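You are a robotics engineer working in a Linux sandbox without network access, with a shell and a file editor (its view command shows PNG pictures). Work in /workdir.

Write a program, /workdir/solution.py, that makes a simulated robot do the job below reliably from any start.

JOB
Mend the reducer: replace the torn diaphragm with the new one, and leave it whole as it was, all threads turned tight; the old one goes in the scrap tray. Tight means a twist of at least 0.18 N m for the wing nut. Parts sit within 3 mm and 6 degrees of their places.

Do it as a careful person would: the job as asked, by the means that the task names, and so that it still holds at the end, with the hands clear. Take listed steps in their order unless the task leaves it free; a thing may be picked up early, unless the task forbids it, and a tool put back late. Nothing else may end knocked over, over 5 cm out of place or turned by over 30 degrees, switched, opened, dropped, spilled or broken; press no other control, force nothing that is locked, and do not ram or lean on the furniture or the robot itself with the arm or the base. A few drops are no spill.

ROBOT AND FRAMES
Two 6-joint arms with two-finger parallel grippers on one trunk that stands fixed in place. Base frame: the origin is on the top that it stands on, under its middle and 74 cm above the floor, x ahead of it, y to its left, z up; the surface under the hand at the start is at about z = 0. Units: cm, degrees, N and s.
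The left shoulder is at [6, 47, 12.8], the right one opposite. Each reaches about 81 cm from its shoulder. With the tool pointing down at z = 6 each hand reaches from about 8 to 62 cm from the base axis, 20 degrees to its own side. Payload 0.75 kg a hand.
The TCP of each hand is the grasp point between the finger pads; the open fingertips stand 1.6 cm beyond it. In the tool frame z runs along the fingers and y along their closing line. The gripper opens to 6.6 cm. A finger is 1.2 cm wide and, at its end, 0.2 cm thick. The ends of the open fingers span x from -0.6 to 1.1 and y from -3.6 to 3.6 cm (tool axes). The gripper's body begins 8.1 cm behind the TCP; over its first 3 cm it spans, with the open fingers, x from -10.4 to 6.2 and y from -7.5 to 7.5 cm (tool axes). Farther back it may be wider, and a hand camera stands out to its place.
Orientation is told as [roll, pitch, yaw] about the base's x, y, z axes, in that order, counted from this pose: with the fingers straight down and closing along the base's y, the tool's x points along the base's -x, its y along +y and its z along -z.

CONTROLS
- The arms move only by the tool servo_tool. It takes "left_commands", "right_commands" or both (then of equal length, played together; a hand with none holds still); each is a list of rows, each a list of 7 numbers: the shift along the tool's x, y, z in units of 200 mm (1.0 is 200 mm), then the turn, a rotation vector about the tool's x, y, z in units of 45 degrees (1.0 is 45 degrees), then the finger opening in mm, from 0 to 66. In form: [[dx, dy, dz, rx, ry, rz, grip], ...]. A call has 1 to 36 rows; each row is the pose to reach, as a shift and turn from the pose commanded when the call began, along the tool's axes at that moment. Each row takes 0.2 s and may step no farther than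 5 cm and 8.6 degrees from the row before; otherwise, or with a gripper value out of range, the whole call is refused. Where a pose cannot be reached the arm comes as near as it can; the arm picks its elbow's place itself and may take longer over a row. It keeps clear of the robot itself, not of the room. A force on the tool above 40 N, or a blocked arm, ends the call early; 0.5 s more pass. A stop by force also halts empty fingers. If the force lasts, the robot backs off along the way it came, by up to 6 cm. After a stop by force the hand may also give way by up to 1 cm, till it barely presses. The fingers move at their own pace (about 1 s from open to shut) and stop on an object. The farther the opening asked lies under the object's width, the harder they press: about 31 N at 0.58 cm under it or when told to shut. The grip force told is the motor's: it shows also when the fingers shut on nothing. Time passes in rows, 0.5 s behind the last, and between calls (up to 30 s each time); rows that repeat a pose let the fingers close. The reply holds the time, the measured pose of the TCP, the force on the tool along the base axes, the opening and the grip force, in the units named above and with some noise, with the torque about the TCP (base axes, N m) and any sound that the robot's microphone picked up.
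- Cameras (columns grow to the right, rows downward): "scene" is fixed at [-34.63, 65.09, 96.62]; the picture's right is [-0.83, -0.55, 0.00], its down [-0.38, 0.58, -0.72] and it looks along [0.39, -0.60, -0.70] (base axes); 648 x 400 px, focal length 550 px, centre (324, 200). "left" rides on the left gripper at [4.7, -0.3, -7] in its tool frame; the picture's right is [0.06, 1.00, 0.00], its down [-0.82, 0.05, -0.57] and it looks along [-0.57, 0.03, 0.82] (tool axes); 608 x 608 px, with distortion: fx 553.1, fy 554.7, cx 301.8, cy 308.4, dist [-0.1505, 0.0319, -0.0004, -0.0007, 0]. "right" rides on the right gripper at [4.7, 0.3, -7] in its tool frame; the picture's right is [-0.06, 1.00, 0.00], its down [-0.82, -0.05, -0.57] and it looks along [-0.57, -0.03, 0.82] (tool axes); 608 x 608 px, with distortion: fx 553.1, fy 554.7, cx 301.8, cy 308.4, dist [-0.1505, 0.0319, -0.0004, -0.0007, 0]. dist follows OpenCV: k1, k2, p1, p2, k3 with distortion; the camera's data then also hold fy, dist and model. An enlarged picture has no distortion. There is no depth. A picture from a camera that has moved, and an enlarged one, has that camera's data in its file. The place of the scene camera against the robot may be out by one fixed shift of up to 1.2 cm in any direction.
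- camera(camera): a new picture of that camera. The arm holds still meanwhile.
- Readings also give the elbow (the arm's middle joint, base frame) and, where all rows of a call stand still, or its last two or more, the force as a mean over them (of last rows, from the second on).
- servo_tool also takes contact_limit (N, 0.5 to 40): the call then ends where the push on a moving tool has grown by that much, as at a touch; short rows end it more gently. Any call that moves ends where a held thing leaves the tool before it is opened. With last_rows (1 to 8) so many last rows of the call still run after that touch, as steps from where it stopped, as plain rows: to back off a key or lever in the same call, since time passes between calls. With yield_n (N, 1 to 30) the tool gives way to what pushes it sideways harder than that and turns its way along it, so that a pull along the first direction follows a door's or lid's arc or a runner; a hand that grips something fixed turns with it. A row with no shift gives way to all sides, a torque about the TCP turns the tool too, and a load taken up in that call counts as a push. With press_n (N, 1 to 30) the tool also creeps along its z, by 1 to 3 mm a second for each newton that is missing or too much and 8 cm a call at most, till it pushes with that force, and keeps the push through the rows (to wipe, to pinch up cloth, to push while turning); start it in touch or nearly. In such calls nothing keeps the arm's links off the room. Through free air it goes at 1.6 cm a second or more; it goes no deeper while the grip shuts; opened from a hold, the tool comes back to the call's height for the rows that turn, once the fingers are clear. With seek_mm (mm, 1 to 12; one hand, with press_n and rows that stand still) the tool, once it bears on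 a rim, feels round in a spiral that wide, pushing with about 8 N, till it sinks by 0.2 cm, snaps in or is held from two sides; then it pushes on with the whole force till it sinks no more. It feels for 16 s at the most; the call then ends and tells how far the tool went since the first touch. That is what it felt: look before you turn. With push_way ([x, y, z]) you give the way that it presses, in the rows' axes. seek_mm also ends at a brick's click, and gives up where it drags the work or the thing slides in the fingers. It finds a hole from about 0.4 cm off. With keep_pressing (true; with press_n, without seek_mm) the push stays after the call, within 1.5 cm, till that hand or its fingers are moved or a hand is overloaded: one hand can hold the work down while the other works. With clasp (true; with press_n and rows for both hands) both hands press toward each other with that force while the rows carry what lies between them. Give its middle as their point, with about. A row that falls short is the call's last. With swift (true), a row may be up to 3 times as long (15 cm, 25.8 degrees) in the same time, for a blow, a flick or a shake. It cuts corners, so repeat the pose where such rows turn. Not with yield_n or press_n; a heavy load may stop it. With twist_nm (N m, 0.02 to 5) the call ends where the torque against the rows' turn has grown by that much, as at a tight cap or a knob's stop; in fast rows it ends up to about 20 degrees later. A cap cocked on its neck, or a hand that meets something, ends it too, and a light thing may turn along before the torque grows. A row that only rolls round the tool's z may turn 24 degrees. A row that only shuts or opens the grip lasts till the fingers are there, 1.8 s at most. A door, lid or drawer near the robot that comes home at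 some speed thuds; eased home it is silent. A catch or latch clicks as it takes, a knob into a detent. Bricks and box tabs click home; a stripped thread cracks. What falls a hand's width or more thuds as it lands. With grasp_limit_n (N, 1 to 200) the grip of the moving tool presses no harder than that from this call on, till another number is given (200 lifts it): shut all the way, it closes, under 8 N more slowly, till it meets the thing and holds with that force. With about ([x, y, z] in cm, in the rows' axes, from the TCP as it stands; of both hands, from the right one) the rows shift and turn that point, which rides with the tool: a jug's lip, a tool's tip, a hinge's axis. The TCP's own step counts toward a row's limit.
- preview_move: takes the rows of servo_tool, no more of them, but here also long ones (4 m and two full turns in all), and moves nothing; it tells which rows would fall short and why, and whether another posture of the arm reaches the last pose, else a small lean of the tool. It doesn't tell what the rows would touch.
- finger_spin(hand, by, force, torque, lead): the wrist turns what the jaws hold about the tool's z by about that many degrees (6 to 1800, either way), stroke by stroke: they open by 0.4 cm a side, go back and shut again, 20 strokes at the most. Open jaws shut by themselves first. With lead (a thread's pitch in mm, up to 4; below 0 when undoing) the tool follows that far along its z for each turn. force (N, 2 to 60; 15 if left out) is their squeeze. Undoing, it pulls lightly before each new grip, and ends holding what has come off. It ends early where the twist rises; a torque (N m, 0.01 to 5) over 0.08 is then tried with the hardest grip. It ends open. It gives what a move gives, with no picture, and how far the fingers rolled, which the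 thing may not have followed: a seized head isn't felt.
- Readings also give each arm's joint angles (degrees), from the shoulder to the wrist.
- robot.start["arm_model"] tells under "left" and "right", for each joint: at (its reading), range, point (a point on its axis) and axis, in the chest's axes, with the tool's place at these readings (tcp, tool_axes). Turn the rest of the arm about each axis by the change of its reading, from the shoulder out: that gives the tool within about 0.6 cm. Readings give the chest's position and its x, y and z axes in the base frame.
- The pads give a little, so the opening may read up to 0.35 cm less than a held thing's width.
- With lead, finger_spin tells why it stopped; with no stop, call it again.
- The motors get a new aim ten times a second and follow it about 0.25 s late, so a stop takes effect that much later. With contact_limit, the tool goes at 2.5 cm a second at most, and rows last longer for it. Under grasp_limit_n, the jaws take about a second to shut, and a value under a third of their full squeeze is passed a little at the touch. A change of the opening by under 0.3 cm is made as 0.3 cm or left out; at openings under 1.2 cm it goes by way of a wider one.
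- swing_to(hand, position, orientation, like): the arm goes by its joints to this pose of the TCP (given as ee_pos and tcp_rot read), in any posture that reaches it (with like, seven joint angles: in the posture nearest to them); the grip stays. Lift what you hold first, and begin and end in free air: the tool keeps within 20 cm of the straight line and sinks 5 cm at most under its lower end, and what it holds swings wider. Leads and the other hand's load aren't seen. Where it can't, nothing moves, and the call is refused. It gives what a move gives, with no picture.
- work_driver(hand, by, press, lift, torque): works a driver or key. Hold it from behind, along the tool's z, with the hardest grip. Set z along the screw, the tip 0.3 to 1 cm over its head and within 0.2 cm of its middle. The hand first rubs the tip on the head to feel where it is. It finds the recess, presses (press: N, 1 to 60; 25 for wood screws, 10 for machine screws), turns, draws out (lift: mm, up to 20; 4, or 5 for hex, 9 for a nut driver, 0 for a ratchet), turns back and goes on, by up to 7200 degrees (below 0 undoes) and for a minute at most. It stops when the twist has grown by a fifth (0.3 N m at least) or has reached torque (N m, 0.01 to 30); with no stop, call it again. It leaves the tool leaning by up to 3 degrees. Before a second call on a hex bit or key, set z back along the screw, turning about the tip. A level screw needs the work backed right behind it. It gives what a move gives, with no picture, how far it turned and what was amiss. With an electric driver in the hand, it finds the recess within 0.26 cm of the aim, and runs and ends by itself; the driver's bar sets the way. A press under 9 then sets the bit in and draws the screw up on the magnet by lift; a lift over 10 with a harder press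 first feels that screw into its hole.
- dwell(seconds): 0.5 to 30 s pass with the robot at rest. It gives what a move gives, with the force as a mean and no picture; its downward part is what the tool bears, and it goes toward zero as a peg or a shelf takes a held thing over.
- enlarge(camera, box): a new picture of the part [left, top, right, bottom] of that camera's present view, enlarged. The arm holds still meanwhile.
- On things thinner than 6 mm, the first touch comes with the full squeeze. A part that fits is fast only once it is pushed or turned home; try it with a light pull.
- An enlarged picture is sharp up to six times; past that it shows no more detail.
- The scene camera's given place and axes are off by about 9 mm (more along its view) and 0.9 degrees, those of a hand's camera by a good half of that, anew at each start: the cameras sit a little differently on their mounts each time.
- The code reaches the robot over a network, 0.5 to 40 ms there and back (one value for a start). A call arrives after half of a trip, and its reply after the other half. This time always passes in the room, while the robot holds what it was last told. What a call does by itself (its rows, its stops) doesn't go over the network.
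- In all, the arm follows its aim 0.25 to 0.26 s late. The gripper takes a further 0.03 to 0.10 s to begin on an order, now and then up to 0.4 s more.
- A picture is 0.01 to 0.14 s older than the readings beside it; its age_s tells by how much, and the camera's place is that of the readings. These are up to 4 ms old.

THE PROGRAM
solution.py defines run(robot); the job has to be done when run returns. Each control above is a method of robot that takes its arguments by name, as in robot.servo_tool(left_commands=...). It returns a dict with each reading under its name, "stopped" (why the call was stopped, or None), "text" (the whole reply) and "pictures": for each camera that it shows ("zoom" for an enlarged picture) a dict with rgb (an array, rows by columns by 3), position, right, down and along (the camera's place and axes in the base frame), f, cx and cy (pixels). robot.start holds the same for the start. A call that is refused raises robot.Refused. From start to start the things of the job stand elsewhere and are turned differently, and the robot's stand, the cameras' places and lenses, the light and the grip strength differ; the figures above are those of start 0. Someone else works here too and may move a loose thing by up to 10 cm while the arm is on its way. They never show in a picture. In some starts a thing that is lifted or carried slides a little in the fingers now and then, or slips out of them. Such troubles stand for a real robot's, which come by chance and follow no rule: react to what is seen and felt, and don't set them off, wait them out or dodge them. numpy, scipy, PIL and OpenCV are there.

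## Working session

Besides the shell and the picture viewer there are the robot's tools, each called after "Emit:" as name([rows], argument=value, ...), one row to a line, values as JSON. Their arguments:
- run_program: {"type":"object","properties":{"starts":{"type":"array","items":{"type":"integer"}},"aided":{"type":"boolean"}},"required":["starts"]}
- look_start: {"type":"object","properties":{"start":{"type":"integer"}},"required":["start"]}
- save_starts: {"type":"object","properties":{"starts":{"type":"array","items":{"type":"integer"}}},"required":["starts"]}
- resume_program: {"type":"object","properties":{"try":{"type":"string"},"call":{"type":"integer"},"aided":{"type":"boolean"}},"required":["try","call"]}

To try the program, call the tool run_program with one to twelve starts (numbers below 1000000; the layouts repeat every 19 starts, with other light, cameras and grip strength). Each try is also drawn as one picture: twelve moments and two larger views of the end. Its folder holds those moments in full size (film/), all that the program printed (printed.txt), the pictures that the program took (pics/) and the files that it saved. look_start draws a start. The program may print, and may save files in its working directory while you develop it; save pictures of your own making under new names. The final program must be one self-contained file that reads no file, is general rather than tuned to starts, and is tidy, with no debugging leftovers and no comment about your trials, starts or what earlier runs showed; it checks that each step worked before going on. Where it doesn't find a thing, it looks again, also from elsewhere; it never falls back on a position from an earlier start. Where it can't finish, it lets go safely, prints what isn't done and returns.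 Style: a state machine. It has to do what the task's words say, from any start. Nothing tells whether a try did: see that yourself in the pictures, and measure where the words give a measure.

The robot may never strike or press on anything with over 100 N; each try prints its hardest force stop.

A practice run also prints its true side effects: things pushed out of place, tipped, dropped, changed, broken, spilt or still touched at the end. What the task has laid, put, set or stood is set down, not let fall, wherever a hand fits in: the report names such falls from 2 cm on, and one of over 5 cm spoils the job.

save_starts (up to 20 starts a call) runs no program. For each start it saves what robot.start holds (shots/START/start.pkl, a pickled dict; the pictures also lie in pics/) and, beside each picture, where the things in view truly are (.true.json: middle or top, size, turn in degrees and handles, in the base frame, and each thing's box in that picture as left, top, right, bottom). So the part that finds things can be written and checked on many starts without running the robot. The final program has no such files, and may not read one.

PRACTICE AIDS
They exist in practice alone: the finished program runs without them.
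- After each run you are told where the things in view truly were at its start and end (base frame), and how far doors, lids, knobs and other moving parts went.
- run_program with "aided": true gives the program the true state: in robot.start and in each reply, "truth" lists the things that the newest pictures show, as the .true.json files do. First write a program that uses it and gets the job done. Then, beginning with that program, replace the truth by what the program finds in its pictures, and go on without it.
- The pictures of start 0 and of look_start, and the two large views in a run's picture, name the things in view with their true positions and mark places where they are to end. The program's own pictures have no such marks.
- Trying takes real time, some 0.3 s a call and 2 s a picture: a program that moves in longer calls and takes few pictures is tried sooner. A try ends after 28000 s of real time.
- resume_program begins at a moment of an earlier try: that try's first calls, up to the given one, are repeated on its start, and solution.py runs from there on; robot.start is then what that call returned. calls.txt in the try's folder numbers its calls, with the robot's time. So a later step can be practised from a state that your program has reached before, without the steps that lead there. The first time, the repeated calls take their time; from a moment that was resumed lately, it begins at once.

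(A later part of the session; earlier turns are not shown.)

```bash
cd /workdir && cat src/world.py src/arm.py
```

```text
from arm import *

# ---------------------------------------------------------------- the bench and what stands on it

CLEAR_Z = 31.0      # a hand this high passes over everything on the table
HEADROOM = 2.5      # between a carried thing and what it passes over
WORK_AREA = 45.0    # the hands keep within about this distance of the reducer: what stands beyond isn't looked at
LEANING = [(0, 15), (0, 30), (0, 45), (0, 60), (0, 75), (3, 30), (3, 45), *itertools.product((2.5, 4.8, 7), (0, 15))]

MAST = Shape([], [lathe([(5.0, 0), (5.0, 6), (3.5, 11)], sides=12),
                  np.vstack([lathe([(2.8, 10)], sides=8), lathe([(2.8, 60)], (-14, 0), 8)])])
LEAFLET_BULK = Shape([], [np.vstack([slab(9.65, 21, 0, 0.1), slab(0.1, 21, LEAFLET_TOP - 0.1, LEAFLET_TOP) + (5, 0, 0)])])
REDUCER_BULK = Shape([], [slab(5, 8.5, 0, 0.8), lathe([(5.2, 0), (5.2, 5.6)], sides=16), slab(1.1, 7.5, 4, 5.6),
                          prism([(-7.3, -3.4), (-7.3, 3), (9, -5), (9, 5)], 0, 3.4)])
HAND = np.array([(x, s * y, z) for s in (-1, 1) for x, y, z in [
    (3, 7.5, -8.1), (-3, 7.5, -8.1), (-10.4, 3, -8.1), (-10.4, 3, -15), (6.2, 3, -8.1), (5, 1.5, -6),
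    (4, 4, -20), (-4, 4, -20), (2, 5.5, -4.3), (-2.6, 5.5, -4.3), (1.4, 3.8, -1.3), (-1.4, 3.8, -1.3), (0.3, 2.3, 1.7)]])


class Trouble(Exception):
    """A step went wrong in a way that another try may mend."""


class Thing:
    """A loose part, and what is known of it."""

    name = shape = None
    radius = height = 0.0
    period = None                   # the turn after which it looks the same; None if it is round
    seat = None                     # its pose on the reducer, as it is laid on
    width = tips = turned = 0.0     # the fingers take it by a width, their tips at a height, turned by an angle
    rests = ()                      # (height of its lowest point, tilt) after a fall

    def __init__(self):
        self.at = None              # where it was last seen
        self.lost = True
        self.askew = False          # it has fallen, and doesn't stand flat

    @property
    def distance(self):
        """The camera's distance for a close look."""
        return 15 + 1.3 * self.radius

    def lowest(self, at):
        return apply(at, self.shape.corners)[:, 2].min()

    def turned_like(self, at, other):
        """Of the poses that look like `at`, the one whose yaw is nearest to the other's."""
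        if self.period is None:
            return at
        return at @ flat(0, 0, 0, self.period * round(wrap(yaw_of(other) - yaw_of(at)) / self.period))

    def fallen_poses(self, x, y):
        for floor, tilt in self.rests:
            for way in range(0, 360, {0: 360, 15: 60}.get(tilt, 30)):
                for yaw in range(0, self.period or 1, 20):
                    at = flat(x, y, 0, way) @ pose(axes=turn((0, tilt, 0))) @ flat(0, 0, 0, yaw)
                    yield raised(at, floor - self.lowest(at))

    def plain(self, at):
        """Whether a pose in the camera's frame shows enough of the thing to tell it by."""
        return -at[:3, 2] @ at[:3, 3] > 0.42 * norm(at[:3, 3])

    def grasp(self, yaw, lean):
        """The tool's pose with its fingertips at the thing's place for them."""
        tool = down(0, 0, 0, yaw, lean)
        return pose(apply(self.at, (0, 0, self.tips)) - apply(tool, (0, 0, TIP))) @ tool

    def ways(self, bearing):
        """(cost, yaw, lean) of the grasps that serve for it."""
        if not self.askew:
            if self.period:
                return [(0, yaw_of(self.at) + self.turned + change, 0) for change in (0, 180)]
            return [(lean / 4, bearing + change, lean) for change in range(-165, 166, 15) for lean in (0, 12, 24)]
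        ways = []
        for yaw, lean in itertools.product(tilt_way(self.at) + np.arange(0, 360, 15), range(-36, 49, 12)):
            _, across, along = self.at[:3, 2] @ down(0, 0, 0, yaw, lean)[:3, :3]
            swing = np.degrees(np.arccos(min(-along, 1.0)))
            if abs(across) < 0.13 and swing < 42:
                ways.append((swing / 4, yaw, lean))
        return ways


class Tray(Thing):
    name, shape, radius, height, period = "scrap tray", TRAY, 9.9, 2.8, 180


class Cover(Thing):
    name, shape, radius, height, period = "cover", COVER, 7.6, 4.2, 180
    seat, width, tips, rests = flat(0, 0, FLANGE_Z), 3.15, 2.7, LEANING


class Diaphragm(Thing):
    radius, height = 4.2, 2.1
    seat, width, tips, rests = flat(0, 0, SEAT_Z), 1.1, 0.95, LEANING

    def __init__(self, name, shape):
        super().__init__()
        self.name, self.shape = name, shape


class Nut(Thing):
    """It is taken by its hub, but by the tips of its wings when it lies on its side."""

    name, shape, radius, height, period = "wing nut", NUT, 1.7, 1.7, 180
    turned, rests = 90, ((0, 90), (0, 124))
    LEANS = 50, -42     # of the hand, as it takes a lying nut and as it stands it up

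    def __init__(self, side):
        super().__init__()
        self.stud = flat(0, side * STUD_Y)      # on the reducer
        self.seat = raised(self.stud, THREAD_TOP)
        self.stage = "fast"                     # then "off", "started", "down" and "tight"
        self.turns = 0.0                        # how far it has been run up its thread

    @property
    def width(self):
        return 3.0 if self.askew else 1.3

    @property
    def tips(self):
        return 0.6 if self.askew else 0.35

    def fallen_poses(self, x, y):
        for (floor, tilt), way in itertools.product(self.rests, range(0, 360, 10)):
            at = flat(x, y, 0, way) @ pose(axes=turn((0, tilt, 0)))
            yield raised(at, floor - self.lowest(at))

    def plain(self, at):
        return True

    def grasp(self, yaw, lean):
        tool = super().grasp(yaw, lean)
        if self.askew:
            return raised(tool, self.lowest(self.at) - 0.05 - apply(tool, fingers(0).corners)[:, 2].min())
        return tool

    def ways(self, bearing):
        if self.askew:
            return [(0, tilt_way(self.at) + 180, self.LEANS[0]), (8, tilt_way(self.at) + 180, 0)]
        return super().ways(bearing)


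def upright(p, z=None):
    return flat(p[0, 3], p[1, 3], p[2, 3] if z is None else z, yaw_of(p))


def apart(a, b):
    return norm(a[:2, 3] - b[:2, 3])


def off_line(place, a, b):
    """How far a place on the table is from the line between two poses."""
    way, place = b[:2, 3] - a[:2, 3], place[:2] - a[:2, 3]
    return norm(place - way * np.clip(place @ way / max(way @ way, 1e-6), 0, 1))


def tool_for(hold, at, yaw=None):
    """The tool's pose that brings a held thing to a pose; with a yaw for the tool, the thing's own is free."""
    tool = at @ inv(hold)
    return tool if yaw is None else at @ flat(0, 0, 0, yaw - heading(tool)) @ inv(hold)


def distance_to(shape, at, points):
    """About how far the nearest of the points is from a shape."""
    own = apply(inv(at), points)
    return min((own @ planes[:, :3].T + planes[:, 3]).max(1).min() for planes in shape.planes)


class Bench:
    """What is known of the table, and the choice of poses that keep clear of it all."""

    def __init__(self):
        self.reducer = self.leaflet = None
        self.nuts = [Nut(1), Nut(-1)]
        self.cover, self.tray = Cover(), Tray()
        self.torn, self.fresh = Diaphragm("torn diaphragm", TORN), Diaphragm("new diaphragm", FRESH)
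        self.things = [*self.nuts, self.cover, self.torn, self.fresh, self.tray]
        self.taken = []     # (place, radius) on the table where something was in the way

    def place_reducer(self, at):
        self.reducer = at
        for thing in (self.cover, self.torn, *self.nuts):
            thing.at, thing.lost = at @ (raised(thing.stud, LUG_TOP) if thing in self.nuts else thing.seat), False

    def resting_places(self, thing):
        """Where a lost thing may have come to rest: on its seat or in the tray, if it was near there, or on the table."""
        if thing.at is None:
            return []
        places = [upright(thing.at, 0.0)]
        if thing is not self.tray and not self.tray.lost and apart(self.tray.at, thing.at) < self.tray.radius:
            places.insert(0, upright(thing.at, TRAY_FLOOR))
        if thing.seat is not None and apart(self.reducer @ thing.seat, thing.at) < 3:
            places.insert(0, self.reducer @ thing.seat)
        return places

    @property
    def opened(self):
        return self.cover.lost or apart(self.cover.at, self.reducer) > 1 or self.cover.at[2, 3] > FLANGE_Z + 1

    def on_reducer(self, at):
        return apart(at, self.reducer) < 8 and at[2, 3] > 3

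    def in_tray(self, thing):
        corners = apply(inv(self.tray.at) @ thing.at, thing.shape.corners)
        return (abs(corners[:, :2]) < (6.6, 7.6)).all() and corners[:, 2].min() < TRAY_FLOOR + 0.6

    def risk(self, arm, tool):
        """A cost that grows as the hand, or what it holds, nears the leaflet, the mast or the things, or strays far."""
        if self.leaflet is None:
            return max(0.0, CLEAR_Z - 2 - tool[2, 3]) ** 2
        hand = both = apply(tool, HAND)
        if arm.held is not None:
            both = np.vstack([hand, apply(tool @ arm.hold, lathe([(arm.held.radius, 0)], sides=10))])
        low = [pose(point) for point in hand[(HAND[:, 2] < -5) & (hand[:, 2] < 6)]]
        far = np.linalg.norm(both[both[:, 2] < LEAFLET_TOP, :2] - self.reducer[:2, 3], axis=1).max(initial=0.0)
        return (max(0.0, far - WORK_AREA - 13) ** 2
                + max(0.0, 5.0 - distance_to(LEAFLET_BULK, self.leaflet, both)) ** 2
                + max(0.0, 4.0 - distance_to(MAST, pose(arm.errors[6:9]), both)) ** 2
                + 30 * max(0.0, 0.3 - distance_to(REDUCER_BULK, self.reducer, hand)) ** 2
                + sum(3 * max(0.0, self.top_between(p, p, 3.0, arm.held) + 1.0 - p[2, 3]) ** 2 for p in low))

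    def cost(self, arm, tools):
        """How hard it is for the arm to take all these poses; infinite if it can't."""
        total = 0.0
        for tool in tools:
            q = arm.solve(tool)
            if q is None:
                return np.inf
            total += (self.risk(arm, tool) + (max(0.0, 55 - q[2]) / 15) ** 2 + (max(0.0, q[2] - 150) / 8) ** 2
                      + (max(0.0, 20 - q[4]) / 8) ** 2 + (q[5] / 170) ** 4)
        return total

    def choose(self, arm, options):
        """The poses of the best among (own cost, poses)."""
        best, chosen = np.inf, None
        for own, tools in sorted(options, key=lambda option: option[0]):
            total = own + self.cost(arm, tools) if own < best else np.inf
            if total < best:
                best, chosen = total, tools
        if chosen is None:
            raise Trouble(f"a place is out of the {arm.side} hand's reach")
        return chosen

    def viewpoint(self, arm, target, distance, yaw):
        """A pose from which the hand camera has the target in the free part of its picture."""
        ahead = apply(arm.built_mount, np.array([0, -0.16, 0.987]) * distance)
        options = []
        for change in range(-180, 180, 15):
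            for lean in (0, 15, 30):
                tool = down(0, 0, 0, yaw + change, lean)
                options.append(((change / 40) ** 2 + lean / 5, [pose(target - tool[:3, :3] @ ahead) @ tool]))
        return self.choose(arm, options)[0]

    def top_between(self, a, b, radius, skip=None):
        """The height of the tallest thing within `radius` of the line between two places."""
        tops = [] if self.reducer is None else [(self.reducer, 8.6, STUD_TOP)]
        for thing in self.things:
            if thing is not skip and thing.at is not None:
                sizes = [(1.6, thing.height), (thing.radius, 2.3)] if thing is self.cover else [(thing.radius, thing.height)]
                tops += [(thing.at, size, 2 * thing.at[2, 3] - thing.lowest(thing.at) + height) for size, height in sizes]
        return max((top for at, size, top in tops if off_line(at[:, 3], a, b) < size + radius), default=0.0)

    def route(self, arm, goal):
        """Poses that lead to the goal: up, across and down, over the low things and round the tall ones."""
        start, thing, end = arm.tool, arm.held, arm.solve(goal)
        if end is None:
            raise Trouble(f"a place is out of the {arm.side} hand's reach")
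        if apart(start, goal) < 1.0 and abs(wrap(heading(goal) - heading(start))) < 10:
            return [goal]
        below, radius = TIP + 1.5, 5.0
        if thing is not None:
            below = HEADROOM + max(p[2, 3] - thing.lowest(p @ arm.hold) for p in (start, goal))
            radius = max(thing.radius + 2, 4.0)
        turns = [arm.tool_at(q, arm.errors)[:3, :3] for q in np.linspace(arm.q, end, 9)]
        way = goal[:3, 3] - start[:3, 3]
        aside = np.array([-way[1], way[0], 0]) / max(norm(way[:2]), 1e-6)
        best, chosen = np.inf, [goal]
        for lift, bend in itertools.product((0, 7, 14, 21), (0, 6, -6, 12, -12)):
            if abs(bend) / 4 + lift / 3 >= best:
                continue
            middle = pose(start[:3, 3] + way / 2 + bend * aside, turns[4])
            height = below + lift + max(self.top_between(p, middle, radius, thing) for p in (start, goal))
            a, b = (raised(p, height - p[2, 3]) if p[2, 3] < height - 0.4 else p for p in (start, goal))
            middle[2, 3] = (a[2, 3] + b[2, 3]) / 2
            places = np.vstack([np.linspace(a[:3, 3], middle[:3, 3], 5)[1:], np.linspace(middle[:3, 3], b[:3, 3], 5)[1:-1]])
            total = abs(bend) / 4 + lift / 3 + max(self.risk(arm, pose(*pair)) for pair in zip(places, turns[1:]))
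            corners = [a] * (a is not start) + [middle] * (bend != 0) + [b] * (b is not goal) + [goal]
            if total < best and all(arm.solve(p) is not None for p in (middle, *corners)):
                best, chosen = total, corners
        if best == np.inf:
            raise Trouble(f"the {arm.side} hand finds no clear way")
        return chosen

    def bare_places(self, arm, thing):
        """(cost, x, y) of the best bare places for a thing: near the reducer, and off the ways that parts are carried."""
        loose = [t for t in self.things if t is not thing and t.at is not None and not self.on_reducer(t.at)]
        others = [(t.at[:2, 3], t.radius + 10 * t.lost) for t in loose]
        others += [(arm.base, 14.0), (arm.base - (12, 0), 10.0), (arm.errors[6:8], 5.5), *self.taken]
        ranked = []
        for x, y in itertools.product(np.arange(-4.0, 44.0, 2.0), np.arange(-60.0, 14.0, 2.0)):
            place = np.array([arm.base[0] + x, arm.base[1] + arm.sign * y, 0.5])
            room = min(*(norm(place[:2] - middle) - size for middle, size in others),
                       distance_to(REDUCER_BULK, self.reducer, [place]),
                       distance_to(LEAFLET_BULK, self.leaflet, [place]) - 2) - thing.radius
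            if room > 1.0:
                reach, carry = np.hypot(x, y), apart(pose(place), self.reducer)
                under = [min(off_line(place, t.at, self.reducer), off_line(t.at[:, 3], pose(place), self.reducer)) for t in loose]
                ranked.append((max(0.0, 5.5 - room) ** 2 + carry / 6 + max(0.0, carry - WORK_AREA) ** 2
                               + max(0.0, reach - 42) / 4 + max(0.0, 22 - reach) / 2
                               + sum(max(0.0, thing.radius + 8 - gap) / 2 for gap in under), *place[:2]))
        return sorted(ranked)

    def free_spot(self, arm, thing):
        """The tool's pose over a bare place, for setting down the thing."""
        hold = arm.hold if thing is arm.held else inv(down(0, 0, thing.tips + TIP))
        return self.choose(arm, [(own, [tool_for(hold, flat(x, y), arm.bearing((x, y)) + change)])
                                 for own, x, y in self.bare_places(arm, thing)[:25] for change in (-90, -45, 0, 45, 90)])[0]
from chain import *
from models import *

GIVE = np.array([0.8, 0.67, 0.39, 0.8, 0.85, 4.5])      # degrees that each joint yields to 1 N m
DOUBT = np.array([0.6, 0.8, 0.6, 0.2, 0.2, 0.1])        # N m by which a torque reading may stray
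SAG = np.array([0.0, -0.6, -0.2, 0.0, 0.0, 0.0])        # degrees from the joints' rest to their command
SPREAD = np.array([4, 3, 3, 4, 4, 5, 3, 3, 0.15, 0.4, 0.4, 0.7, 0.5, 0.5, 0.5])
TOUCH = 7.5                                             # N of upward push that friction alone doesn't give
TIP = 1.7                                               # the fingertips beyond the TCP


def down(x, y, z, yaw=0.0, lean=0.0):
    """The tool pointing down with its camera looking toward `yaw`, the fingertips leaning that way."""
    return flat(x, y, z, yaw) @ pose(axes=DOWN @ turn((0, -lean, 0)))


def heading(tool):
    return np.degrees(np.arctan2(-tool[0, 1], tool[1, 1]))


def raised(p, height):
    return pose((0, 0, height)) @ p


def softened(info, shift, angle):
    """Square root of a fit's information, after allowing for errors that the fit cannot see."""
    spread = np.linalg.inv(info + 1e-4 * np.eye(6)) + np.diag(np.repeat([shift, angle], 3) ** 2)
    return np.linalg.cholesky(np.linalg.inv(spread)).T


class Arm:
    """One arm. Its poses are true ones: the readings, put right by what the hand camera has seen."""

    def __init__(self, robot, side):
        self.robot, self.side, self.chain = robot, side, Chain(robot.start, side)
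        self.sign = s = 1 if side == "left" else -1
        axes = np.array([[0.06 * s, 0.998, -0.002 * s], [-0.816, 0.048 * s, -0.576], [-0.575, 0.036 * s, 0.818]])
        self.built_mount = pose((4.7, -0.3 * s, -7), Rotation.from_matrix(axes.T).as_matrix())
        self.errors = np.zeros(15)
        self.sightings, self.finger_fit = [], None
        self.grip = 66.0
        self.held = self.hold = None
        self.note(robot.start)

    def note(self, reply):
        self.reply, self.q = reply, self.chain.read(reply, self.side)
        self.gap = reply[self.side + "_finger_gap"]
        self.force = np.array(reply.get(self.side + "_mean force", reply[self.side + "_contact_force"]), float)
        _, axes, points = self.chain.frames(self.q)
        torque = -np.cross(axes, points[4] - points) @ self.force / 100 - axes @ reply[self.side + "_wrist_torque"]
        low, high = 1.3 * self.friction(self.q)
        self.torque = np.clip(torque, low - 0.15, high + 0.15)      # what goes beyond the friction is a contact

    # -- calibration: six joint offsets, a shift of the base and the camera's seat

    def tool_at(self, q, errors):
        return pose(errors[6:9]) @ self.chain.forward(q + errors[:6])

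    def mount_at(self, errors):
        return self.built_mount @ step_pose(errors[9:])

    @property
    def base(self):
        return self.chain.points[0, :2] + self.errors[6:8]

    @property
    def tool(self):
        return self.tool_at(self.q, self.errors)

    @property
    def mount(self):
        return self.mount_at(self.errors)

    @property
    def camera(self):
        return self.tool @ self.mount

    def calibrate(self):
        def misses(errors):
            mount, out = self.mount_at(errors), [errors / SPREAD]
            if self.finger_fit is not None:
                out.append(softened(self.finger_fit.info, 0.03, 1.0) @ pose_step(inv(mount @ self.finger_fit.at)))
            for q, seen, weight, place in self.sightings:
                out.append(weight @ pose_step(inv(self.tool_at(q, errors) @ mount @ seen) @ place))
            return np.concatenate(out)

        self.errors = least_squares(misses, self.errors, x_scale=SPREAD, loss="soft_l1", f_scale=2.0, max_nfev=12).x

    def look(self):
        return View(self.robot.camera(camera=self.side)["pictures"][self.side])

    def see_fingers(self, view):
        """Learns from the open fingers in a picture how the camera sits on the hand."""
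        tips = [(0.8, side * self.gap / 2, TIP) for side in (-1, 1)]
        shifts = itertools.product((-1, 0, 1), (-1, 0, 1), np.arange(-2.7, 2.8, 0.3))
        guesses = [inv(self.built_mount @ pose(shift)) for shift in shifts]
        guesses = [g for g in guesses if view.inside(view.project(apply(g, tips)), 30).all()]
        fit = view.search(fingers(self.gap), guesses, 50, [0.5, 0.5, 0.5, 1, 1, 1], tries=12)
        if fit.count > 200 and fit.score > (self.finger_fit.score if self.finger_fit else 0.65):
            self.finger_fit = fit
            self.calibrate()

    # -- reach

    def joints_for(self, goal, near):
        return self.chain.inverse(pose(-self.errors[6:9]) @ goal, near + self.errors[:6]) - self.errors[:6]

    def bearing(self, place):
        """The yaw at which the wrist stands in the middle of its range over a place."""
        x, y = np.asarray(place)[:2] - self.base
        return np.degrees(np.arctan2(y, x))

    def solve(self, goal):
        """The joint angles for a pose, or None where the arm doesn't reach it."""
        bearing = self.bearing(goal[:, 3])
        q = self.joints_for(goal, [-self.sign * bearing, 0, 100, 0, 80, self.sign * wrap(heading(goal) - bearing)])
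        low, high = self.chain.range.T
        inside = (q > low + [3, 3, 15, 3, 3, 3]).all() and (q < high - 3).all()
        return q if inside and norm(gap_between(goal, self.tool_at(q, self.errors))) < 0.05 else None

    # -- motion

    def friction(self, q):
        """A little less than the torques at which each joint starts to slide backward and forward."""
        points = self.chain.frames(q)[2]
        reach = norm((points[4] - points[1])[:2]) / 100
        return np.array([[-0.14, -0.3 - 3.6 * reach, -1.05, -0.015, -0.07, -0.02],
                         [0.14, 0.23 + 1.6 * reach, 0.8, 0.015, 0.07, 0.02]])

    def send(self, rows, **options):
        self.note(self.robot.servo_tool(**{self.side + "_commands": rows}, **options))
        return self.reply["stopped"]

    def play(self, path, hold=1, **options):
        """Runs joint targets as rows, leading each joint through its friction."""
        start, before, torque, aims = self.q, self.q, self.torque, [self.q + GIVE * self.torque]
        for q in path:
            low, high = self.friction(q)
            way = np.sign(q - before) * (np.abs(q - before) > 0.01)
            torque = np.select([way < 0, way > 0], [low, high], np.clip(torque, low, high))
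            aim = q + GIVE * torque
            step = gap_between(self.chain.forward(aim), self.chain.forward(aims[-1]))
            aims += list(np.linspace(aims[-1], aim, 2 + int(max(norm(step[:3]) / 4.6, norm(step[3:]) / 8.2)))[1:])
            before = q
        back = inv(self.chain.forward(aims[0] + SAG))
        steps = [pose_step(back @ self.chain.forward(aim + SAG)) for aim in aims[1:] + aims[-1:] * hold]
        stopped = self.send([[*(s[:3] / 20).tolist(), *(s[3:] / 45).tolist(), self.grip] for s in steps], **options)
        expected = np.where((self.q - start) * way > 0.06, torque, np.clip((aims[-1] - self.q) / GIVE, low, high))
        self.torque = np.where(np.abs(expected - self.torque) < DOUBT, expected, self.torque)
        return stopped

    def move(self, goal, pace=2.5):
        """A straight move at `pace` cm a row; tells why it stopped, if it did."""
        end = self.solve(goal)
        if end is None:
            return "out of reach"
        while True:
            start = self.tool[:3, 3]
            swing = abs(end - self.q)
            count = 1 + int(max(norm(goal[:3, 3] - start) / pace, swing[[0, 4, 5]].sum() / 7.5, swing[1:3].max() / (2 * pace)))
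            path = []
            for part in np.arange(1, min(count, 22) + 1) / count:
                q = self.q + part * (end - self.q)
                path.append(self.joints_for(pose(start + part * (goal[:3, 3] - start), self.tool_at(q, self.errors)[:3, :3]), q))
            stopped = self.play(path)
            if stopped or count <= 22:
                return stopped

    def trim(self, goal, sink=0.0):
        """Sinks by the big joints, which so keep their way of sliding, and steers sideways by the wrist."""
        way, slopes = gap_between(goal, self.tool), self.chain.slopes(self.q + self.errors[:6])[1]
        change = np.linalg.solve(slopes, [0, 0, -sink, 0, 0, way[5]])
        change[3:5] += 0.8 * np.linalg.lstsq(slopes[:2, 3:5], way[:2], rcond=None)[0]
        return self.play([self.q + change])

    def settle(self, goal, close=0.12, high=0.2, tries=4):
        """Corrects with all joints until the tool is near the goal."""
        for _ in range(tries):
            way = gap_between(goal, self.tool)
            if norm(way[:2]) < close and abs(way[2]) < high and norm(way[3:]) < 0.8:
                return True
            if abs(way[2]) < high and norm(way[:2]) < 0.2 and norm(way[3:]) < 0.6:
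                self.trim(goal)
            else:
                self.play([self.q + 0.85 * (self.joints_for(goal, self.q) - self.q)])
        return False

    def steer(self, goal):
        """Brings the tool over the goal by the wrist alone, which follows more finely than the big joints."""
        for _ in range(3):
            if norm(gap_between(goal, self.tool)[:2]) > 0.04 and self.force[2] < TOUCH:
                self.trim(goal)

    def descend(self, goal, step=0.3):
        """Goes straight down to the goal, or until the tool bears on something; tells how high it stays."""
        stalled = 0
        while stalled < 3 and self.force[2] < TOUCH:
            height = self.tool[2, 3] - goal[2, 3]
            sink = min(step, max(0.7 * height, 0.1))
            if height < 0.07 or self.trim(goal, sink):
                break
            stalled = stalled + 1 if self.tool[2, 3] - goal[2, 3] > height - 0.15 * sink else 0
        return self.tool[2, 3] - goal[2, 3]

    def relax(self):
        """Takes the strain off the joints, so that they neither press nor creep."""
        middle = self.friction(self.q).mean(0)
        step = pose_step(inv(self.chain.forward(self.q + GIVE * self.torque + SAG))
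                         @ self.chain.forward(self.q + GIVE * middle + SAG))
        self.send([[*(step[:3] / 20 * k).tolist(), *(step[3:] / 45 * k).tolist(), self.grip] for k in (0.5, 1, 1, 1)])

    def press(self, force, rows):
        """Creeps along the fingers until it pushes with that force; below 0 it pulls."""
        self.send([[0, 0, 0, 0, 0, 0, self.grip]] * rows, press_n=abs(force), push_way=[0, 0, float(np.sign(force))])

    def set_grip(self, width, **options):
        self.grip = float(np.clip(10 * width, 0, 66))
        return self.send([[0, 0, 0, 0, 0, 0, self.grip]] * 3, **options)

    def roll(self, angle, pace=20.0, sink=0.0, hold=0, **options):
        """Turns the hand about its own axis; a positive angle is counter-clockwise, seen from above."""
        count = max(1, int(np.ceil(abs(angle) / pace)))
        rows = [[0, 0, sink / 20 * k / count, 0, 0, -angle / 45 * k / count, self.grip] for k in range(1, count + 1)]
        return self.send(rows + rows[-1:] * hold, **options)
```

```bash
cd /workdir && cat src/geom.py src/models.py src/chain.py; cat t30.py devlib.py
```

```text
import collections
import contextlib
import enum
import itertools

import cv2
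import numpy as np
from scipy.optimize import least_squares
from scipy.spatial import ConvexHull
from scipy.spatial.transform import Rotation

# ---------------------------------------------------------------- poses (4 x 4, cm and degrees)


def pose(place=(0, 0, 0), axes=None):
    out = np.eye(4)
    out[:3, 3] = place
    if axes is not None:
        out[:3, :3] = axes
    return out


def turn(vector):
    return Rotation.from_rotvec(np.asarray(vector, float), degrees=True).as_matrix()


def flat(x, y, z=0.0, yaw=0.0):
    return pose((x, y, z), turn((0, 0, yaw)))


def inv(p):
    return pose(-p[:3, :3].T @ p[:3, 3], p[:3, :3].T)


def apply(p, points):
    return np.asarray(points, float) @ p[:3, :3].T + p[:3, 3]


def step_pose(step):
    return pose(step[:3], turn(step[3:]))


def pose_step(p):
    return np.r_[p[:3, 3], Rotation.from_matrix(p[:3, :3]).as_rotvec(degrees=True)]


def yaw_of(p):
    return np.degrees(np.arctan2(p[1, 0] - p[0, 1], p[0, 0] + p[1, 1]))


def tilt_of(p):
    return np.degrees(np.arccos(np.clip(p[2, 2], -1, 1)))


def tilt_way(p):
    return np.degrees(np.arctan2(p[1, 2], p[0, 2]))


def wrap(angle, period=360.0):
    return (angle + period / 2) % period - period / 2


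def norm(v):
    return float(np.linalg.norm(v))


def ramp(value, none, full):
    return np.clip((value - none) / (full - none), 0, 1)


# ---------------------------------------------------------------- shapes made of convex solids


def lathe(profile, centre=(0, 0), sides=48, phase=0.0):
    """Corners of a solid turned about z; the profile lists (radius, height)."""
    a = np.radians(phase + np.arange(sides) * 360 / sides)
    return np.vstack([np.c_[centre[0] + r * np.cos(a), centre[1] + r * np.sin(a), np.full(sides, z)]
                      for r, z in profile])


def prism(outline, low, high):
    return np.array([(x, y, z) for z in (low, high) for x, y in outline], float)


def slab(half_x, half_y, low, high):
    return prism([(-half_x, -half_y), (half_x, -half_y), (half_x, half_y), (-half_x, half_y)], low, high)


def paired(corners):
    """A solid and its twin half a turn round."""
    return [corners, corners * (-1, -1, 1)]


class Shape:
    """Convex solids; those in `drawn` give edges to look for, and all of them hide what lies behind.

    The points in `patch` lie on its surface where that has the named colour, those in `halo` beside it."""

    def __init__(self, drawn, plain=(), colour=None, patch=(), halo=(), crease=32.0):
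        self.colour, self.patch, self.halo = colour, np.reshape(patch, (-1, 3)), np.reshape(halo, (-1, 3))
        self.planes, self.spheres, edges, first = [], [], [], 0
        for k, corners in enumerate(list(drawn) + list(plain)):
            hull = ConvexHull(corners)
            self.planes.append(np.unique(hull.equations.round(5), axis=0))
            middle = (corners.max(0) + corners.min(0)) / 2
            self.spheres.append((middle, np.linalg.norm(corners - middle, axis=1).max()))
            if k < len(drawn):
                for face, others in enumerate(hull.neighbors):
                    for away, other in enumerate(others):
                        n1, n2 = hull.equations[face, :3], hull.equations[other, :3]
                        if other > face and n1 @ n2 < 0.99999:
                            edges.append(np.r_[np.delete(hull.simplices[face], away) + first, n1, n2, k])
                first += len(corners)
        if edges:
            edges = np.array(edges)
            self.corners = np.vstack(drawn)
            self.ends = edges[:, :2].astype(int)
            self.n1, self.n2, self.owner = edges[:, 2:5], edges[:, 5:8], edges[:, 8]
            self.sharp = (self.n1 * self.n2).sum(1) < np.cos(np.radians(crease))

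    def hides(self, eye, points, owners=-1):
        """Which of the points are hidden from the eye (both in the shape's frame) or lie on another solid."""
        rays = points - eye
        length = np.linalg.norm(rays, axis=1)
        hidden, owners = np.zeros(len(points), bool), np.broadcast_to(owners, len(points))
        for k, (planes, (middle, radius)) in enumerate(zip(self.planes, self.spheres)):
            along = rays @ (middle - eye) / length
            near = np.flatnonzero(~hidden & (norm(middle - eye) ** 2 - along ** 2 < radius ** 2))
            if len(near):
                height = planes[:, :3] @ eye + planes[:, 3] + np.where(owners[near, None] == k, 0.004, -0.004)
                slope = rays[near] @ planes[:, :3].T
                t = -height / np.where(np.abs(slope) < 1e-9, 1e-9, slope)
                enter = np.where(slope < 0, t, 0).max(1)
                leave = np.where(slope >= 0, t, np.inf).min(1)
                hidden[near] = (enter < leave) & (enter < 1)
        return hidden

    def outline(self, eye, spacing):
        """Points on the edges that show from the eye, about `spacing` radians apart, and their directions."""
        a, b = self.corners[self.ends[:, 0]], self.corners[self.ends[:, 1]]
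        front1, front2 = ((eye - a) * self.n1).sum(1) > 0, ((eye - a) * self.n2).sum(1) > 0
        shown = np.flatnonzero((front1 != front2) | (self.sharp & front1))
        a, b = a[shown], b[shown]
        span = np.linalg.norm(np.cross(a - eye, b - eye), axis=1) / ((a - eye) * (b - eye)).sum(1).clip(1e-3)
        total = np.r_[0, np.cumsum(span.clip(1e-6, 2))]
        marks = np.arange(spacing / 2, total[-1], spacing)
        k = np.searchsorted(total, marks) - 1
        part = (marks - total[k]) / (total[k + 1] - total[k])
        points = a[k] + part[:, None] * (b[k] - a[k])
        seen = ~self.hides(eye, points, self.owner[shown][k])
        return points[seen], ((b - a) / np.linalg.norm(b - a, axis=1)[:, None])[k][seen]


# ---------------------------------------------------------------- pictures


class View:
    """One picture with its lens. All poses handed to it are in the camera's frame."""

    def __init__(self, picture):
        self.rgb = np.ascontiguousarray(picture["rgb"])
        self.focal = np.array([picture["f"], picture.get("fy", picture["f"])], float)
        self.centre = np.array([picture["cx"], picture["cy"]], float) - 0.5
        self.dist = np.array(picture.get("dist", np.zeros(5)), float)
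        self.size = np.array(self.rgb.shape[1::-1])
        self.told = pose(picture["position"], Rotation.from_matrix(
            np.array([picture["right"], picture["down"], picture["along"]], float).T).as_matrix())
        self.smooth = cv2.GaussianBlur(self.rgb.astype(np.float32), (0, 0), 0.8)
        r, g, b = cv2.split(100 * np.sqrt(self.smooth / 255 + 0.02))
        self.tone = cv2.merge([(r + g + b) / 3, 0.9 * (r - b), 1.3 * (g - (r + b) / 2)])

    def coloured(self, name):
        """How much each pixel has the colour, from 0 to 1."""
        r, g, b = cv2.split(self.smooth)
        if name == "red":
            return ramp((r - np.maximum(g, b)) / (r + 20), 0.2, 0.35)
        if name == "blue":
            return ramp((b - np.maximum(r, g)) / (b + 20), 0.2, 0.35)
        if name == "brass":
            return ramp((g - b) / (r + 20), 0.18, 0.32) * ramp(r - g, -5, 5)
        if name == "pale":
            return ramp(r / np.percentile(r, 97), 0.45, 0.7) * ramp(g / (r + 1), 0.6, 0.75)
        return ramp(np.maximum(r, b), 150, 110) * ramp(np.abs(r - b) / (r + b + 20), 0.25, 0.15)

    def project(self, points):
        x, y = (points[:, :2] / points[:, 2:].clip(0.5)).T.clip(-1.3, 1.3)
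        k1, k2, p1, p2, k3 = self.dist
        rr = x * x + y * y
        gain = 1 + rr * (k1 + rr * (k2 + rr * k3))
        return np.c_[x * gain + 2 * p1 * x * y + p2 * (rr + 2 * x * x),
                     y * gain + p1 * (rr + 2 * y * y) + 2 * p2 * x * y] * self.focal + self.centre

    def rays(self, pixels):
        lens = np.array([[self.focal[0], 0, self.centre[0]], [0, self.focal[1], self.centre[1]], [0, 0, 1]])
        plane = cv2.undistortPoints(np.asarray(pixels, float).reshape(-1, 1, 2), lens, self.dist)[:, 0]
        return np.c_[plane, np.ones(len(plane))]

    def inside(self, pixels, margin=3):
        return ((pixels > margin) & (pixels < self.size - 1 - margin)).all(1)

    def shown(self, points, blockers):
        """The points' pixels, and which of them are in plain sight."""
        pixels = self.project(points)
        keep = self.inside(pixels)
        for other, other_at in blockers:
            back = inv(other_at)
            keep[keep] = ~other.hides(back[:3, 3], apply(back, points[keep]))
        return pixels, keep

    def patches(self, shape, at, blockers):
        """The pixels that should have the shape's colour, and those that should not."""
        pixels, keep = self.shown(apply(at, np.vstack([shape.patch, shape.halo])), [*blockers, (shape, at)])
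        own = np.arange(len(pixels)) < len(shape.patch)
        return [np.round(pixels[keep & side]).astype(int) for side in (own, ~own)]

    def edges(self, shape, at, blockers=(), gap=4.0):
        """Visible edge points of a shape: in its own frame, in the picture, and their normals there."""
        points, ways = shape.outline(inv(at)[:3, 3], gap / self.focal[0])
        seen = apply(at, points)
        pixels, keep = self.shown(seen, blockers)
        ahead = self.project(seen + 0.01 * ways @ at[:3, :3].T) - pixels
        normals = ahead[:, ::-1] * (1, -1) / np.linalg.norm(ahead, axis=1).clip(1e-9)[:, None]
        return points[keep], pixels[keep], normals[keep]

    def nearest_edges(self, pixels, normals, reach):
        """Offset along each normal of the likeliest edge within reach, and its strength from 0 to 1."""
        span = int(np.ceil(reach)) + 2
        steps = np.arange(-span, span + 1, dtype=float)
        line = pixels[:, None] + steps[None, :, None] * normals[:, None]
        side = (normals[:, ::-1] * (1, -1))[:, None]
        profile = sum(cv2.remap(self.tone, (line + s * side).astype(np.float32), None, cv2.INTER_LINEAR,
                                borderMode=cv2.BORDER_REPLICATE) for s in (-1.5, 0, 1.5)) / 3
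        slope = np.linalg.norm(profile[:, 2:] - profile[:, :-2], axis=2) / 2
        left, mid, right = slope[:, :-2], slope[:, 1:-1], slope[:, 2:]
        strength = np.where((mid > left) & (mid >= right), mid ** 2 / (mid ** 2 + 1.5 ** 2), 0)
        best = (strength * np.exp(-0.5 * (steps[2:-2] / (0.7 * reach)) ** 2)).argmax(1)
        rows = np.arange(len(pixels))
        left, mid, right = left[rows, best], mid[rows, best], right[rows, best]
        fine = 0.5 * (right - left) / (2 * mid - left - right).clip(1e-6)
        return steps[2:-2][best] + fine.clip(-0.5, 0.5), strength[rows, best]

    def fit(self, shape, at, sigma, blockers=(), reach=8.0):
        """Settles a shape's edges on the picture's, keeping within about sigma (own frame) of the start."""
        start, prior = at, np.diag(1 / np.square(np.asarray(sigma, float)))
        found = Fit(at)
        for near in np.r_[np.geomspace(reach, 2.0, 6), 2.0]:
            points, pixels, normals = self.edges(shape, at, blockers)
            if len(points) < 12:
                return Fit(at)
            offset, strength = self.nearest_edges(pixels, normals, near)
            goal = pixels + offset[:, None] * normals
            slopes = np.stack([((self.project(apply(at @ step_pose(s), points)) - pixels) * normals).sum(1)
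                               for s in 0.01 * np.eye(6)], axis=1) / 0.01
            for _ in range(3):
                miss = ((goal - self.project(apply(at, points))) * normals).sum(1)
                weight = 0.25 * strength ** 2 / (1 + (miss / (0.4 * near)) ** 2) ** 2
                info = slopes.T @ (slopes * weight[:, None])
                at = at @ step_pose(np.linalg.solve(
                    info + prior, slopes.T @ (weight * miss) - prior @ pose_step(inv(start) @ at)))
            found = Fit(at, float(np.mean(strength * np.exp(-0.5 * (miss / 1.0) ** 2))), len(points), info)
        return found

    def response(self, shrink):
        """For each of twelve edge directions, how much each pixel looks like such an edge."""
        small = cv2.resize(self.tone, None, fx=1 / shrink, fy=1 / shrink, interpolation=cv2.INTER_AREA)
        gx, gy = cv2.Sobel(small, cv2.CV_32F, 1, 0) / 8, cv2.Sobel(small, cv2.CV_32F, 0, 1) / 8
        xx, xy, yy = (gx * gx).sum(2), (gx * gy).sum(2), (gy * gy).sum(2)
        maps = []
        for a in np.arange(12) * np.pi / 12:
            power = xx * np.cos(a) ** 2 + 2 * xy * np.cos(a) * np.sin(a) + yy * np.sin(a) ** 2
            like = (power / (xx + yy + 1e-6)) ** 4 * (xx + yy) / (xx + yy + 2.0 ** 2)
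            like = cv2.GaussianBlur(cv2.dilate(like.astype(np.float32), np.ones((2, 2))), (0, 0), 0.8)
            maps.append(like - 0.7 * cv2.blur(like, (9, 9)))
        return maps

    def search(self, shape, guesses, window, sigma, blockers=(), shrink=3, tries=4, up=None):
        """Slides each guess by up to `window` pixels, square to `up` or its own z; fits the best few and keeps the best."""
        span, colour = int(window / shrink), self.coloured(shape.colour)
        maps = self.response(shrink) + [cv2.resize(colour, None, fx=1 / shrink, fy=1 / shrink, interpolation=cv2.INTER_AREA)]
        maps = [cv2.copyMakeBorder(m, span, span + 1, span, span + 1, cv2.BORDER_CONSTANT, value=0) for m in maps]

        def tally(kinds, pixels):
            cells = np.round((pixels + 0.5) / shrink - 0.5).astype(int)
            return sum(maps[k][v:v + 2 * span + 1, u:u + 2 * span + 1] for k, (u, v) in zip(kinds, cells))

        ranked = []
        for at in guesses:
            points, pixels, normals = self.edges(shape, at, blockers)
            if len(points) < 12:
                continue
            pick = np.linspace(0, len(points) - 1, min(len(points), 220)).astype(int)
            bins = np.round(np.arctan2(normals[pick, 1], normals[pick, 0]) / np.pi * 12).astype(int) % 12
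            patch, halo = (tally([12] * len(p), p) / (len(p) + 1) for p in self.patches(shape, at, blockers))
            votes = tally(bins, pixels[pick]) / (len(pick) + 15) * (1 + 2 * np.maximum(patch - 2 * halo, 0))
            middle, normal = apply(at, points).mean(0), at[:3, 2] if up is None else up
            for _ in range(2):
                v, u = np.unravel_index(votes.argmax(), votes.shape)
                ray = self.rays(self.project(middle[None]) + shrink * np.array([u - span, v - span]))[0]
                ranked.append((votes[v, u], pose(ray * (middle @ normal) / (ray @ normal) - middle) @ at))
                votes[max(v - 4, 0):v + 5, max(u - 4, 0):u + 5] = -np.inf
        ranked.sort(key=lambda item: -item[0])
        fits = [self.fit(shape, at, sigma, blockers, 3.0 * shrink) for _, at in ranked[:tries]]
        for fit in fits:
            patch, halo = (colour[p[:, 1], p[:, 0]] for p in self.patches(shape, fit.at, blockers))
            fit.colour = patch.mean() if len(patch) else 0.5 if shape.colour else 1.0
            fit.colour = max(0.0, fit.colour - 2 * halo.sum() / (len(halo) + 1))
        return max(fits, key=lambda fit: fit.merit, default=Fit(np.eye(4)))


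class Fit:
    """A shape's pose in a picture, the share of its edges that were found, their number, and its certainty."""

    def __init__(self, at, score=0.0, count=0, info=None):
        self.at, self.score, self.count, self.colour = at, score, count, 1.0
        self.info = np.zeros((6, 6)) if info is None else info

    @property
    def merit(self):
        return self.score * self.count / (self.count + 15) * (0.4 + 0.6 * min(1.0, self.colour / 0.7))
from geom import *

# ---------------------------------------------------------------- the parts (own frames: origin under the middle, z up)

STUD_Y, STUD_TOP = 6.6, 7.1
SEAT_Z, FLANGE_Z, LUG_TOP = 4.6, 5.0, 5.6       # where diaphragm, cover and nuts rest
THREAD_TOP, PITCH = 6.23, 0.1                   # where a nut rests before its thread takes
THREAD_TURNS = (THREAD_TOP - LUG_TOP) / PITCH
TRAY_FLOOR, LEAFLET_TOP = 0.4, 26.5


def along_x(corners, y, z):
    """A turned solid laid over, so that its axis points along -x."""
    return np.c_[-corners[:, 2], corners[:, 0] + y, corners[:, 1] + z]


def ring(radius, z, centre=(0, 0), sides=48):
    """A wafer that only adds a round edge."""
    return lathe([(radius, z), (radius, z + 0.012)], centre, sides)


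def rounded(half_x, half_y, radius, low, high):
    return prism([(x * (half_x - radius + radius * np.cos(a)), y * (half_y - radius + radius * np.sin(a)))
                  for x in (-1, 1) for y in (-1, 1) for a in np.radians([0, 30, 60, 90])], low, high)


def lugs(low, high):
    a = np.radians(np.linspace(16, 90, 5))
    side = [(1.67, 4.55)] + list(zip(0.43 + 0.6 * np.cos(a), 6.89 + 0.6 * np.sin(a)))
    return paired(prism(side + [(-x, y) for x, y in side], low, high))


def base_solids():
    bolts = [lathe([(0.61, 0.3), (0.61, 0.74)], (x, y), 6, 30) for x in (-3.7, 3.7) for y in (-7.2, 7.2)]
    studs = paired(lathe([(0.3, 4.9), (0.3, STUD_TOP - 0.15), (0.19, STUD_TOP)], (0, STUD_Y), 14))
    solenoid = along_x(lathe([(1.34, 4), (1.34, 7.0), (1.15, 7.2)], sides=20), -2.0, 1.9)
    return [slab(4.99, 8.48, 0, 0.37), *bolts, *studs, solenoid]


def cover_solids(low):
    return [lathe([(5.2, low), (5.2, 0.6), (4.0, 1.3), (1.6, 2.3)], sides=64), *lugs(low, 0.6),
            lathe([(1.59, 2.0), (1.59, 4.0), (1.4, 4.2)], sides=36)]


def nut_solids():
    wing = [(0.5, 0.12), (1.15, 0.36), (1.55, 1.08), (1.46, 1.59), (1.04, 1.67), (0.5, 0.83)]
    return [lathe([(0.7, 0), (0.7, 0.85)], sides=24), ring(0.335, 0.85, sides=16),
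            *paired(np.array([(x, y, z) for y, z in wing for x in (-0.14, 0.14)]))]


def diaphragm(colour):
    solids = [lathe([(4.2, 0), (4.2, 0.24)], sides=64), ring(2.21, 0.4),
              lathe([(0.61, 0.4), (0.61, 2.05), (0.56, 2.1)], sides=24)]
    return Shape(solids, [], colour, lathe([(2.8, 0.3), (3.7, 0.3)], sides=12))


def leaflet():
    sheet = np.array([(x + thick, y, z) for x, z in ((-9.65, 0), (4.9, LEAFLET_TOP)) for y in (-21, 21) for thick in (0, 0.03)])
    margins = [(-9.75 + 14.55 * part, y, LEAFLET_TOP * part) for part in np.linspace(0.04, 0.96, 7) for y in (-19.7, -6.5, 6.5, 19.7)]
    beside = [(x, side * y, 0) for x in (-7.5, -5.5) for y in (24, 26, 28) for side in (-1, 1)]
    return Shape([sheet, slab(9.6, 21, 0, 0.03)], [], "pale", margins, beside)


def fingers(gap):
    """Both fingers in the tool's frame."""
    corners = [(0.83, 0, 1.64), (0.83, 0.13, 1.64), (-0.18, 0, 1.7), (-0.18, 0.13, 1.7),
               (1.97, 0.6, -4.36), (1.97, 2.98, -4.36), (-2.64, 0.68, -4.3), (-2.64, 2.98, -4.3)]
    return Shape([(np.array(corners) + (0, gap / 2, 0)) * (1, side, 1) for side in (-1, 1)], crease=170)


BODY_FILL = [lathe([(4.9, 0.4), (4.9, 3.9)], sides=24),
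             along_x(lathe([(0.8, 4), (0.8, 5.7), (0.45, 7.2)], sides=8), 2.1, 2.4)]
SOLENOID = along_x(lathe([(1.4, 5.9), (1.4, 6.6)], sides=8), -2.0, 1.9)
CLOSED = Shape(base_solids() + [c + (0, 0, FLANGE_Z) for c in cover_solids(-1.0)], BODY_FILL, "blue", SOLENOID)
OPEN = Shape(base_solids() + [lathe([(5.2, 4.15), (5.2, FLANGE_Z)], sides=64), *lugs(3.8, FLANGE_Z),
                              ring(4.43, FLANGE_Z, sides=64)], BODY_FILL, "blue", SOLENOID)
COVER = Shape(cover_solids(0.0) + paired(ring(0.36, 0.6, (0, STUD_Y), 16)), [], "pale", lathe([(4.6, 1.05), (3.0, 1.8)], sides=10))
NUT = Shape(nut_solids(), [], "brass", np.vstack([lathe([(0.52, 0.88), (0.73, 0.45)], sides=10),
                                                  [(x, y, 1.0) for x in (-0.16, 0.16) for y in (-1.1, 1.1)]]))
TORN, FRESH, LEAFLET = diaphragm("dark"), diaphragm("red"), leaflet()
TRAY = Shape([rounded(6.47, 7.47, 1.0, 0, 2.65), rounded(6.23, 7.23, 0.8, 2.65, 2.662)], [], "red",
             np.array([(x, y, 2.7) for x in (-5.2, -2, 2, 5.2) for y in (-6.2, -2, 2, 6.2)]))
from geom import *

# ---------------------------------------------------------------- the arm's kinematics

DOWN = np.diag([-1.0, 1.0, -1.0])
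JOINTS = [0, 1, 3, 4, 5, 6]


def told_pose(reply, side):
    angles = reply[side + "_tcp_rot"]
    return pose(reply[side + "_ee_pos"], Rotation.from_euler("xyz", angles, degrees=True).as_matrix() @ DOWN)


def gap_between(goal, now):
    """Shift and turn, along the base's axes, that lead from one pose to the other."""
    return np.r_[goal[:3, 3] - now[:3, 3], Rotation.from_matrix(goal[:3, :3] @ now[:3, :3].T).as_rotvec(degrees=True)]


class Chain:
    def __init__(self, start, side):
        model = start["arm_model"][side]
        self.at = np.array(model["at"], float)[JOINTS]
        self.range = np.array(model["range"], float)[JOINTS]
        self.points = np.array(model["point"], float)[JOINTS] + start["chest position"]
        axes = np.array(model["axis"], float)[JOINTS]
        self.axes = axes / np.linalg.norm(axes, axis=1)[:, None]
        self.tool = pose(np.add(model["tcp"], start["chest position"]),
                         Rotation.from_matrix(np.array(model["tool_axes"], float).T).as_matrix())

    def frames(self, q):
        """The tool's pose, and each joint's axis and a point on it."""
        spins = Rotation.from_rotvec(self.axes * (q - self.at)[:, None], degrees=True).as_matrix()
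        total, axes, points = np.eye(4), [], []
        for spin, axis, point in zip(spins, self.axes, self.points):
            axes.append(total[:3, :3] @ axis)
            points.append(apply(total, point))
            total = total @ pose(point - spin @ point, spin)
        return total @ self.tool, np.array(axes), np.array(points)

    def forward(self, q):
        return self.frames(q)[0]

    def slopes(self, q):
        tool, axes, points = self.frames(q)
        return tool, np.vstack([np.radians(np.cross(axes, tool[:3, 3] - points)).T, axes.T])

    def inverse(self, goal, q):
        q = np.array(q, float)
        for _ in range(40):
            tool, slopes = self.slopes(q)
            change = np.linalg.solve(slopes.T @ slopes + 1e-5 * np.eye(6), slopes.T @ gap_between(goal, tool))
            q += change * min(1.0, 15.0 / max(norm(change), 1e-9))
            if norm(change) < 1e-4:
                break
        return q

    def read(self, reply, side):
        """Joint angles from a reply; the finer pose reading makes up for their rounding."""
        q = np.array(reply[side + "_joint angles"], float)[JOINTS]
        tool, slopes = self.slopes(q)
        weight = 1 / np.array([0.01, 0.01, 0.01, 0.04, 0.04, 0.04])
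        a = slopes * weight[:, None]
        return q + np.linalg.solve(a.T @ a + np.eye(6) / 0.04 ** 2,
                                   a.T @ (gap_between(told_pose(reply, side), tool) * weight))
from t26 import *
import time
np.set_printoptions(suppress=True,precision=1,linewidth=220)
def levelled(camera,at):
    z=(camera@at)[:3,2]; fix=Rotation.align_vectors([[0,0,1]],[z])[0].as_matrix()
    return upright(pose(camera[:3,3],fix@camera[:3,:3])@at,0.0)
def scan(view,camera,blockers,shape,yaws,known,pitches,sigma):
    step=12; shrink={LEAFLET:3}.get(shape,2); back=inv(camera)
    guesses=[pose(axes=turn((p,0,0)))@back@flat(x,y,0,yaw) for x in range(0,66,step) for y in range(-48,49,step) for yaw in yaws for p in pitches]
    guesses=[g for g in guesses if g[2,3]>20 and view.inside(view.project(g[None,:3,3]),-20)[0]]
    bl=blockers+[(o,back@at) for o,at in known]
    fit=view.search(shape,guesses,0.65*step*view.focal[0]/min(g[2,3] for g in guesses),sigma,bl,shrink,12)
    return fit,fit.count/max(1,len(view.edges(shape,fit.at)[0]))
runs=sorted(os.path.basename(r) for r in glob.glob('runs/045*'))[int(sys.argv[1])::2]
for run in runs:
    S=states(run)[-1]; red,leaf=S['reducer'],S['leaflet']
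    if red is None: red,leaf=flat(14.5,4),flat(37.9,.5,0,-5)
    L=looks(run)
    for side in('left','right'):
        m,f=[(m,f) for m,f in L if m['side']==side][0]
        view=View(loadpic(f)); cam=m['tool']@m['mount']; bl=[(fingers(m['gap']),inv(m['mount']))]; o=[]
        for shape,yaws,ref,pitches in((CLOSED,range(0,360,15),red,(0,)),(CLOSED,range(0,360,15),red,(-4,0,4)),(LEAFLET,range(-48,49,8),leaf,(-4,0,4))):
            t=time.time(); fit,part=scan(view,cam,bl,shape,yaws,[(MAST,np.eye(4))],pitches,[3,3,2,4,4,10])
            e=inv(ref)@levelled(cam,fit.at)
            o.append('%.2f %.2f %s %.0f (%.0fs) |'%(fit.merit,part,e[:2,3],yaw_of(e),time.time()-t))
        print(run[-3:],side[0],*o,flush=True)
import inspect, pickle, time as _time
from PIL import Image, ImageDraw
np.set_printoptions(suppress=True,linewidth=200,precision=2)
CALLS=[]; DUMPS=[0]; STAGE=['']; NCALL=[0]; LAST=[None]
def log(*a):
    f=lambda x: '%.2f/%d/c%.1f'%(x.score,x.count,x.colour) if isinstance(x,Fit) else '%.2f'%x if isinstance(x,float) else str(x)
    with open('log.txt','a') as o: print('[%d c%d]'%(DUMPS[0],NCALL[0]),*map(f,a),file=o)
def dump(view,items,tag):
    im=Image.fromarray(view.rgb); d=ImageDraw.Draw(im); sh,at=items[0]
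    if at[2,3]>1:
        for u,v in view.edges(sh,at,items[1:],4)[1]: d.point([(u,v),(u+1,v)],fill=(0,255,0))
    im.save('d%03d_%s.jpg'%(DUMPS[0],tag),quality=85); DUMPS[0]+=1
class Spy:
    def __init__(s,robot): s.r=robot; s.start=robot.start; s.Refused=robot.Refused; s.seen={}
    def __getattr__(s,name):
        def f(**k):
            NCALL[0]+=1; r=getattr(s.r,name)(**k); LAST[0]=r
            if name!='camera': CALLS.append((NCALL[0],k,{a:b for a,b in r.items() if a not in('pictures','truth','text')},[f.function for f in inspect.stack(0)[1:6]]))
            if r.get('sound'): log('SOUND',r['sound'])
            if r.get('stopped') and 'twist' not in r['stopped']: log('STOPPED',r['stopped'][:150])
            if name=='camera':
                for t in r.get('truth') or []:
                    if t['name'] in('scrap','lid','white spirit bottle'): continue
                    c=np.array([*t['centre'],t['yaw'],t.get('tilt',0)],float); old=s.seen.setdefault(t['name'],[])
                    if not any(norm((c-o)*(1,1,1,0,0.1))<0.3 for o in old[-3:]): old.append(c); log('   truth',t['name'],c)
            return r
        return f
def _look(self):
    v=_old_look(self); r=LAST[0]; pic=r['pictures'][self.side]
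    m=dict(n=DUMPS[0],call=NCALL[0],side=self.side,q=self.q,errors=self.errors,mount=self.mount,tool=self.tool,gap=self.gap,held=self.held and self.held.name,hold=self.hold,truth=r.get('truth'),time=r.get('time'),stage=STAGE[0],pic={k:x for k,x in pic.items() if k!='rgb'})
    pickle.dump(m,open('meta.pkl','ab'))
    return v
_old_look=Arm.look; Arm.look=_look
def keep(job,state):
    b=job.bench
    d=dict(call=NCALL[0],state=state.name,pending=job.pending.name,reducer=b.reducer,leaflet=b.leaflet,taken=b.taken,
           things=[{k:v for k,v in vars(t).items() if k in('at','lost','askew','stage','turns')} for t in b.things],
           hands=[dict(errors=h.errors,grip=h.grip,hold=h.hold,low=h.low,torque=h.torque,sightings=h.sightings,held=b.things.index(h.held) if h.held else None,ff=h.finger_fit and vars(h.finger_fit)) for h in job.hands])
    pickle.dump(d,open('states.pkl','ab'))
def run(robot):
    job=Job(Spy(robot))
    try: job.run()
    finally: pickle.dump((CALLS,{k:v for k,v in robot.start.items() if k!='pictures'}),open('calls.pkl','wb')); log('end',LAST[0].get('time'),'cpu',_time.process_time())
```

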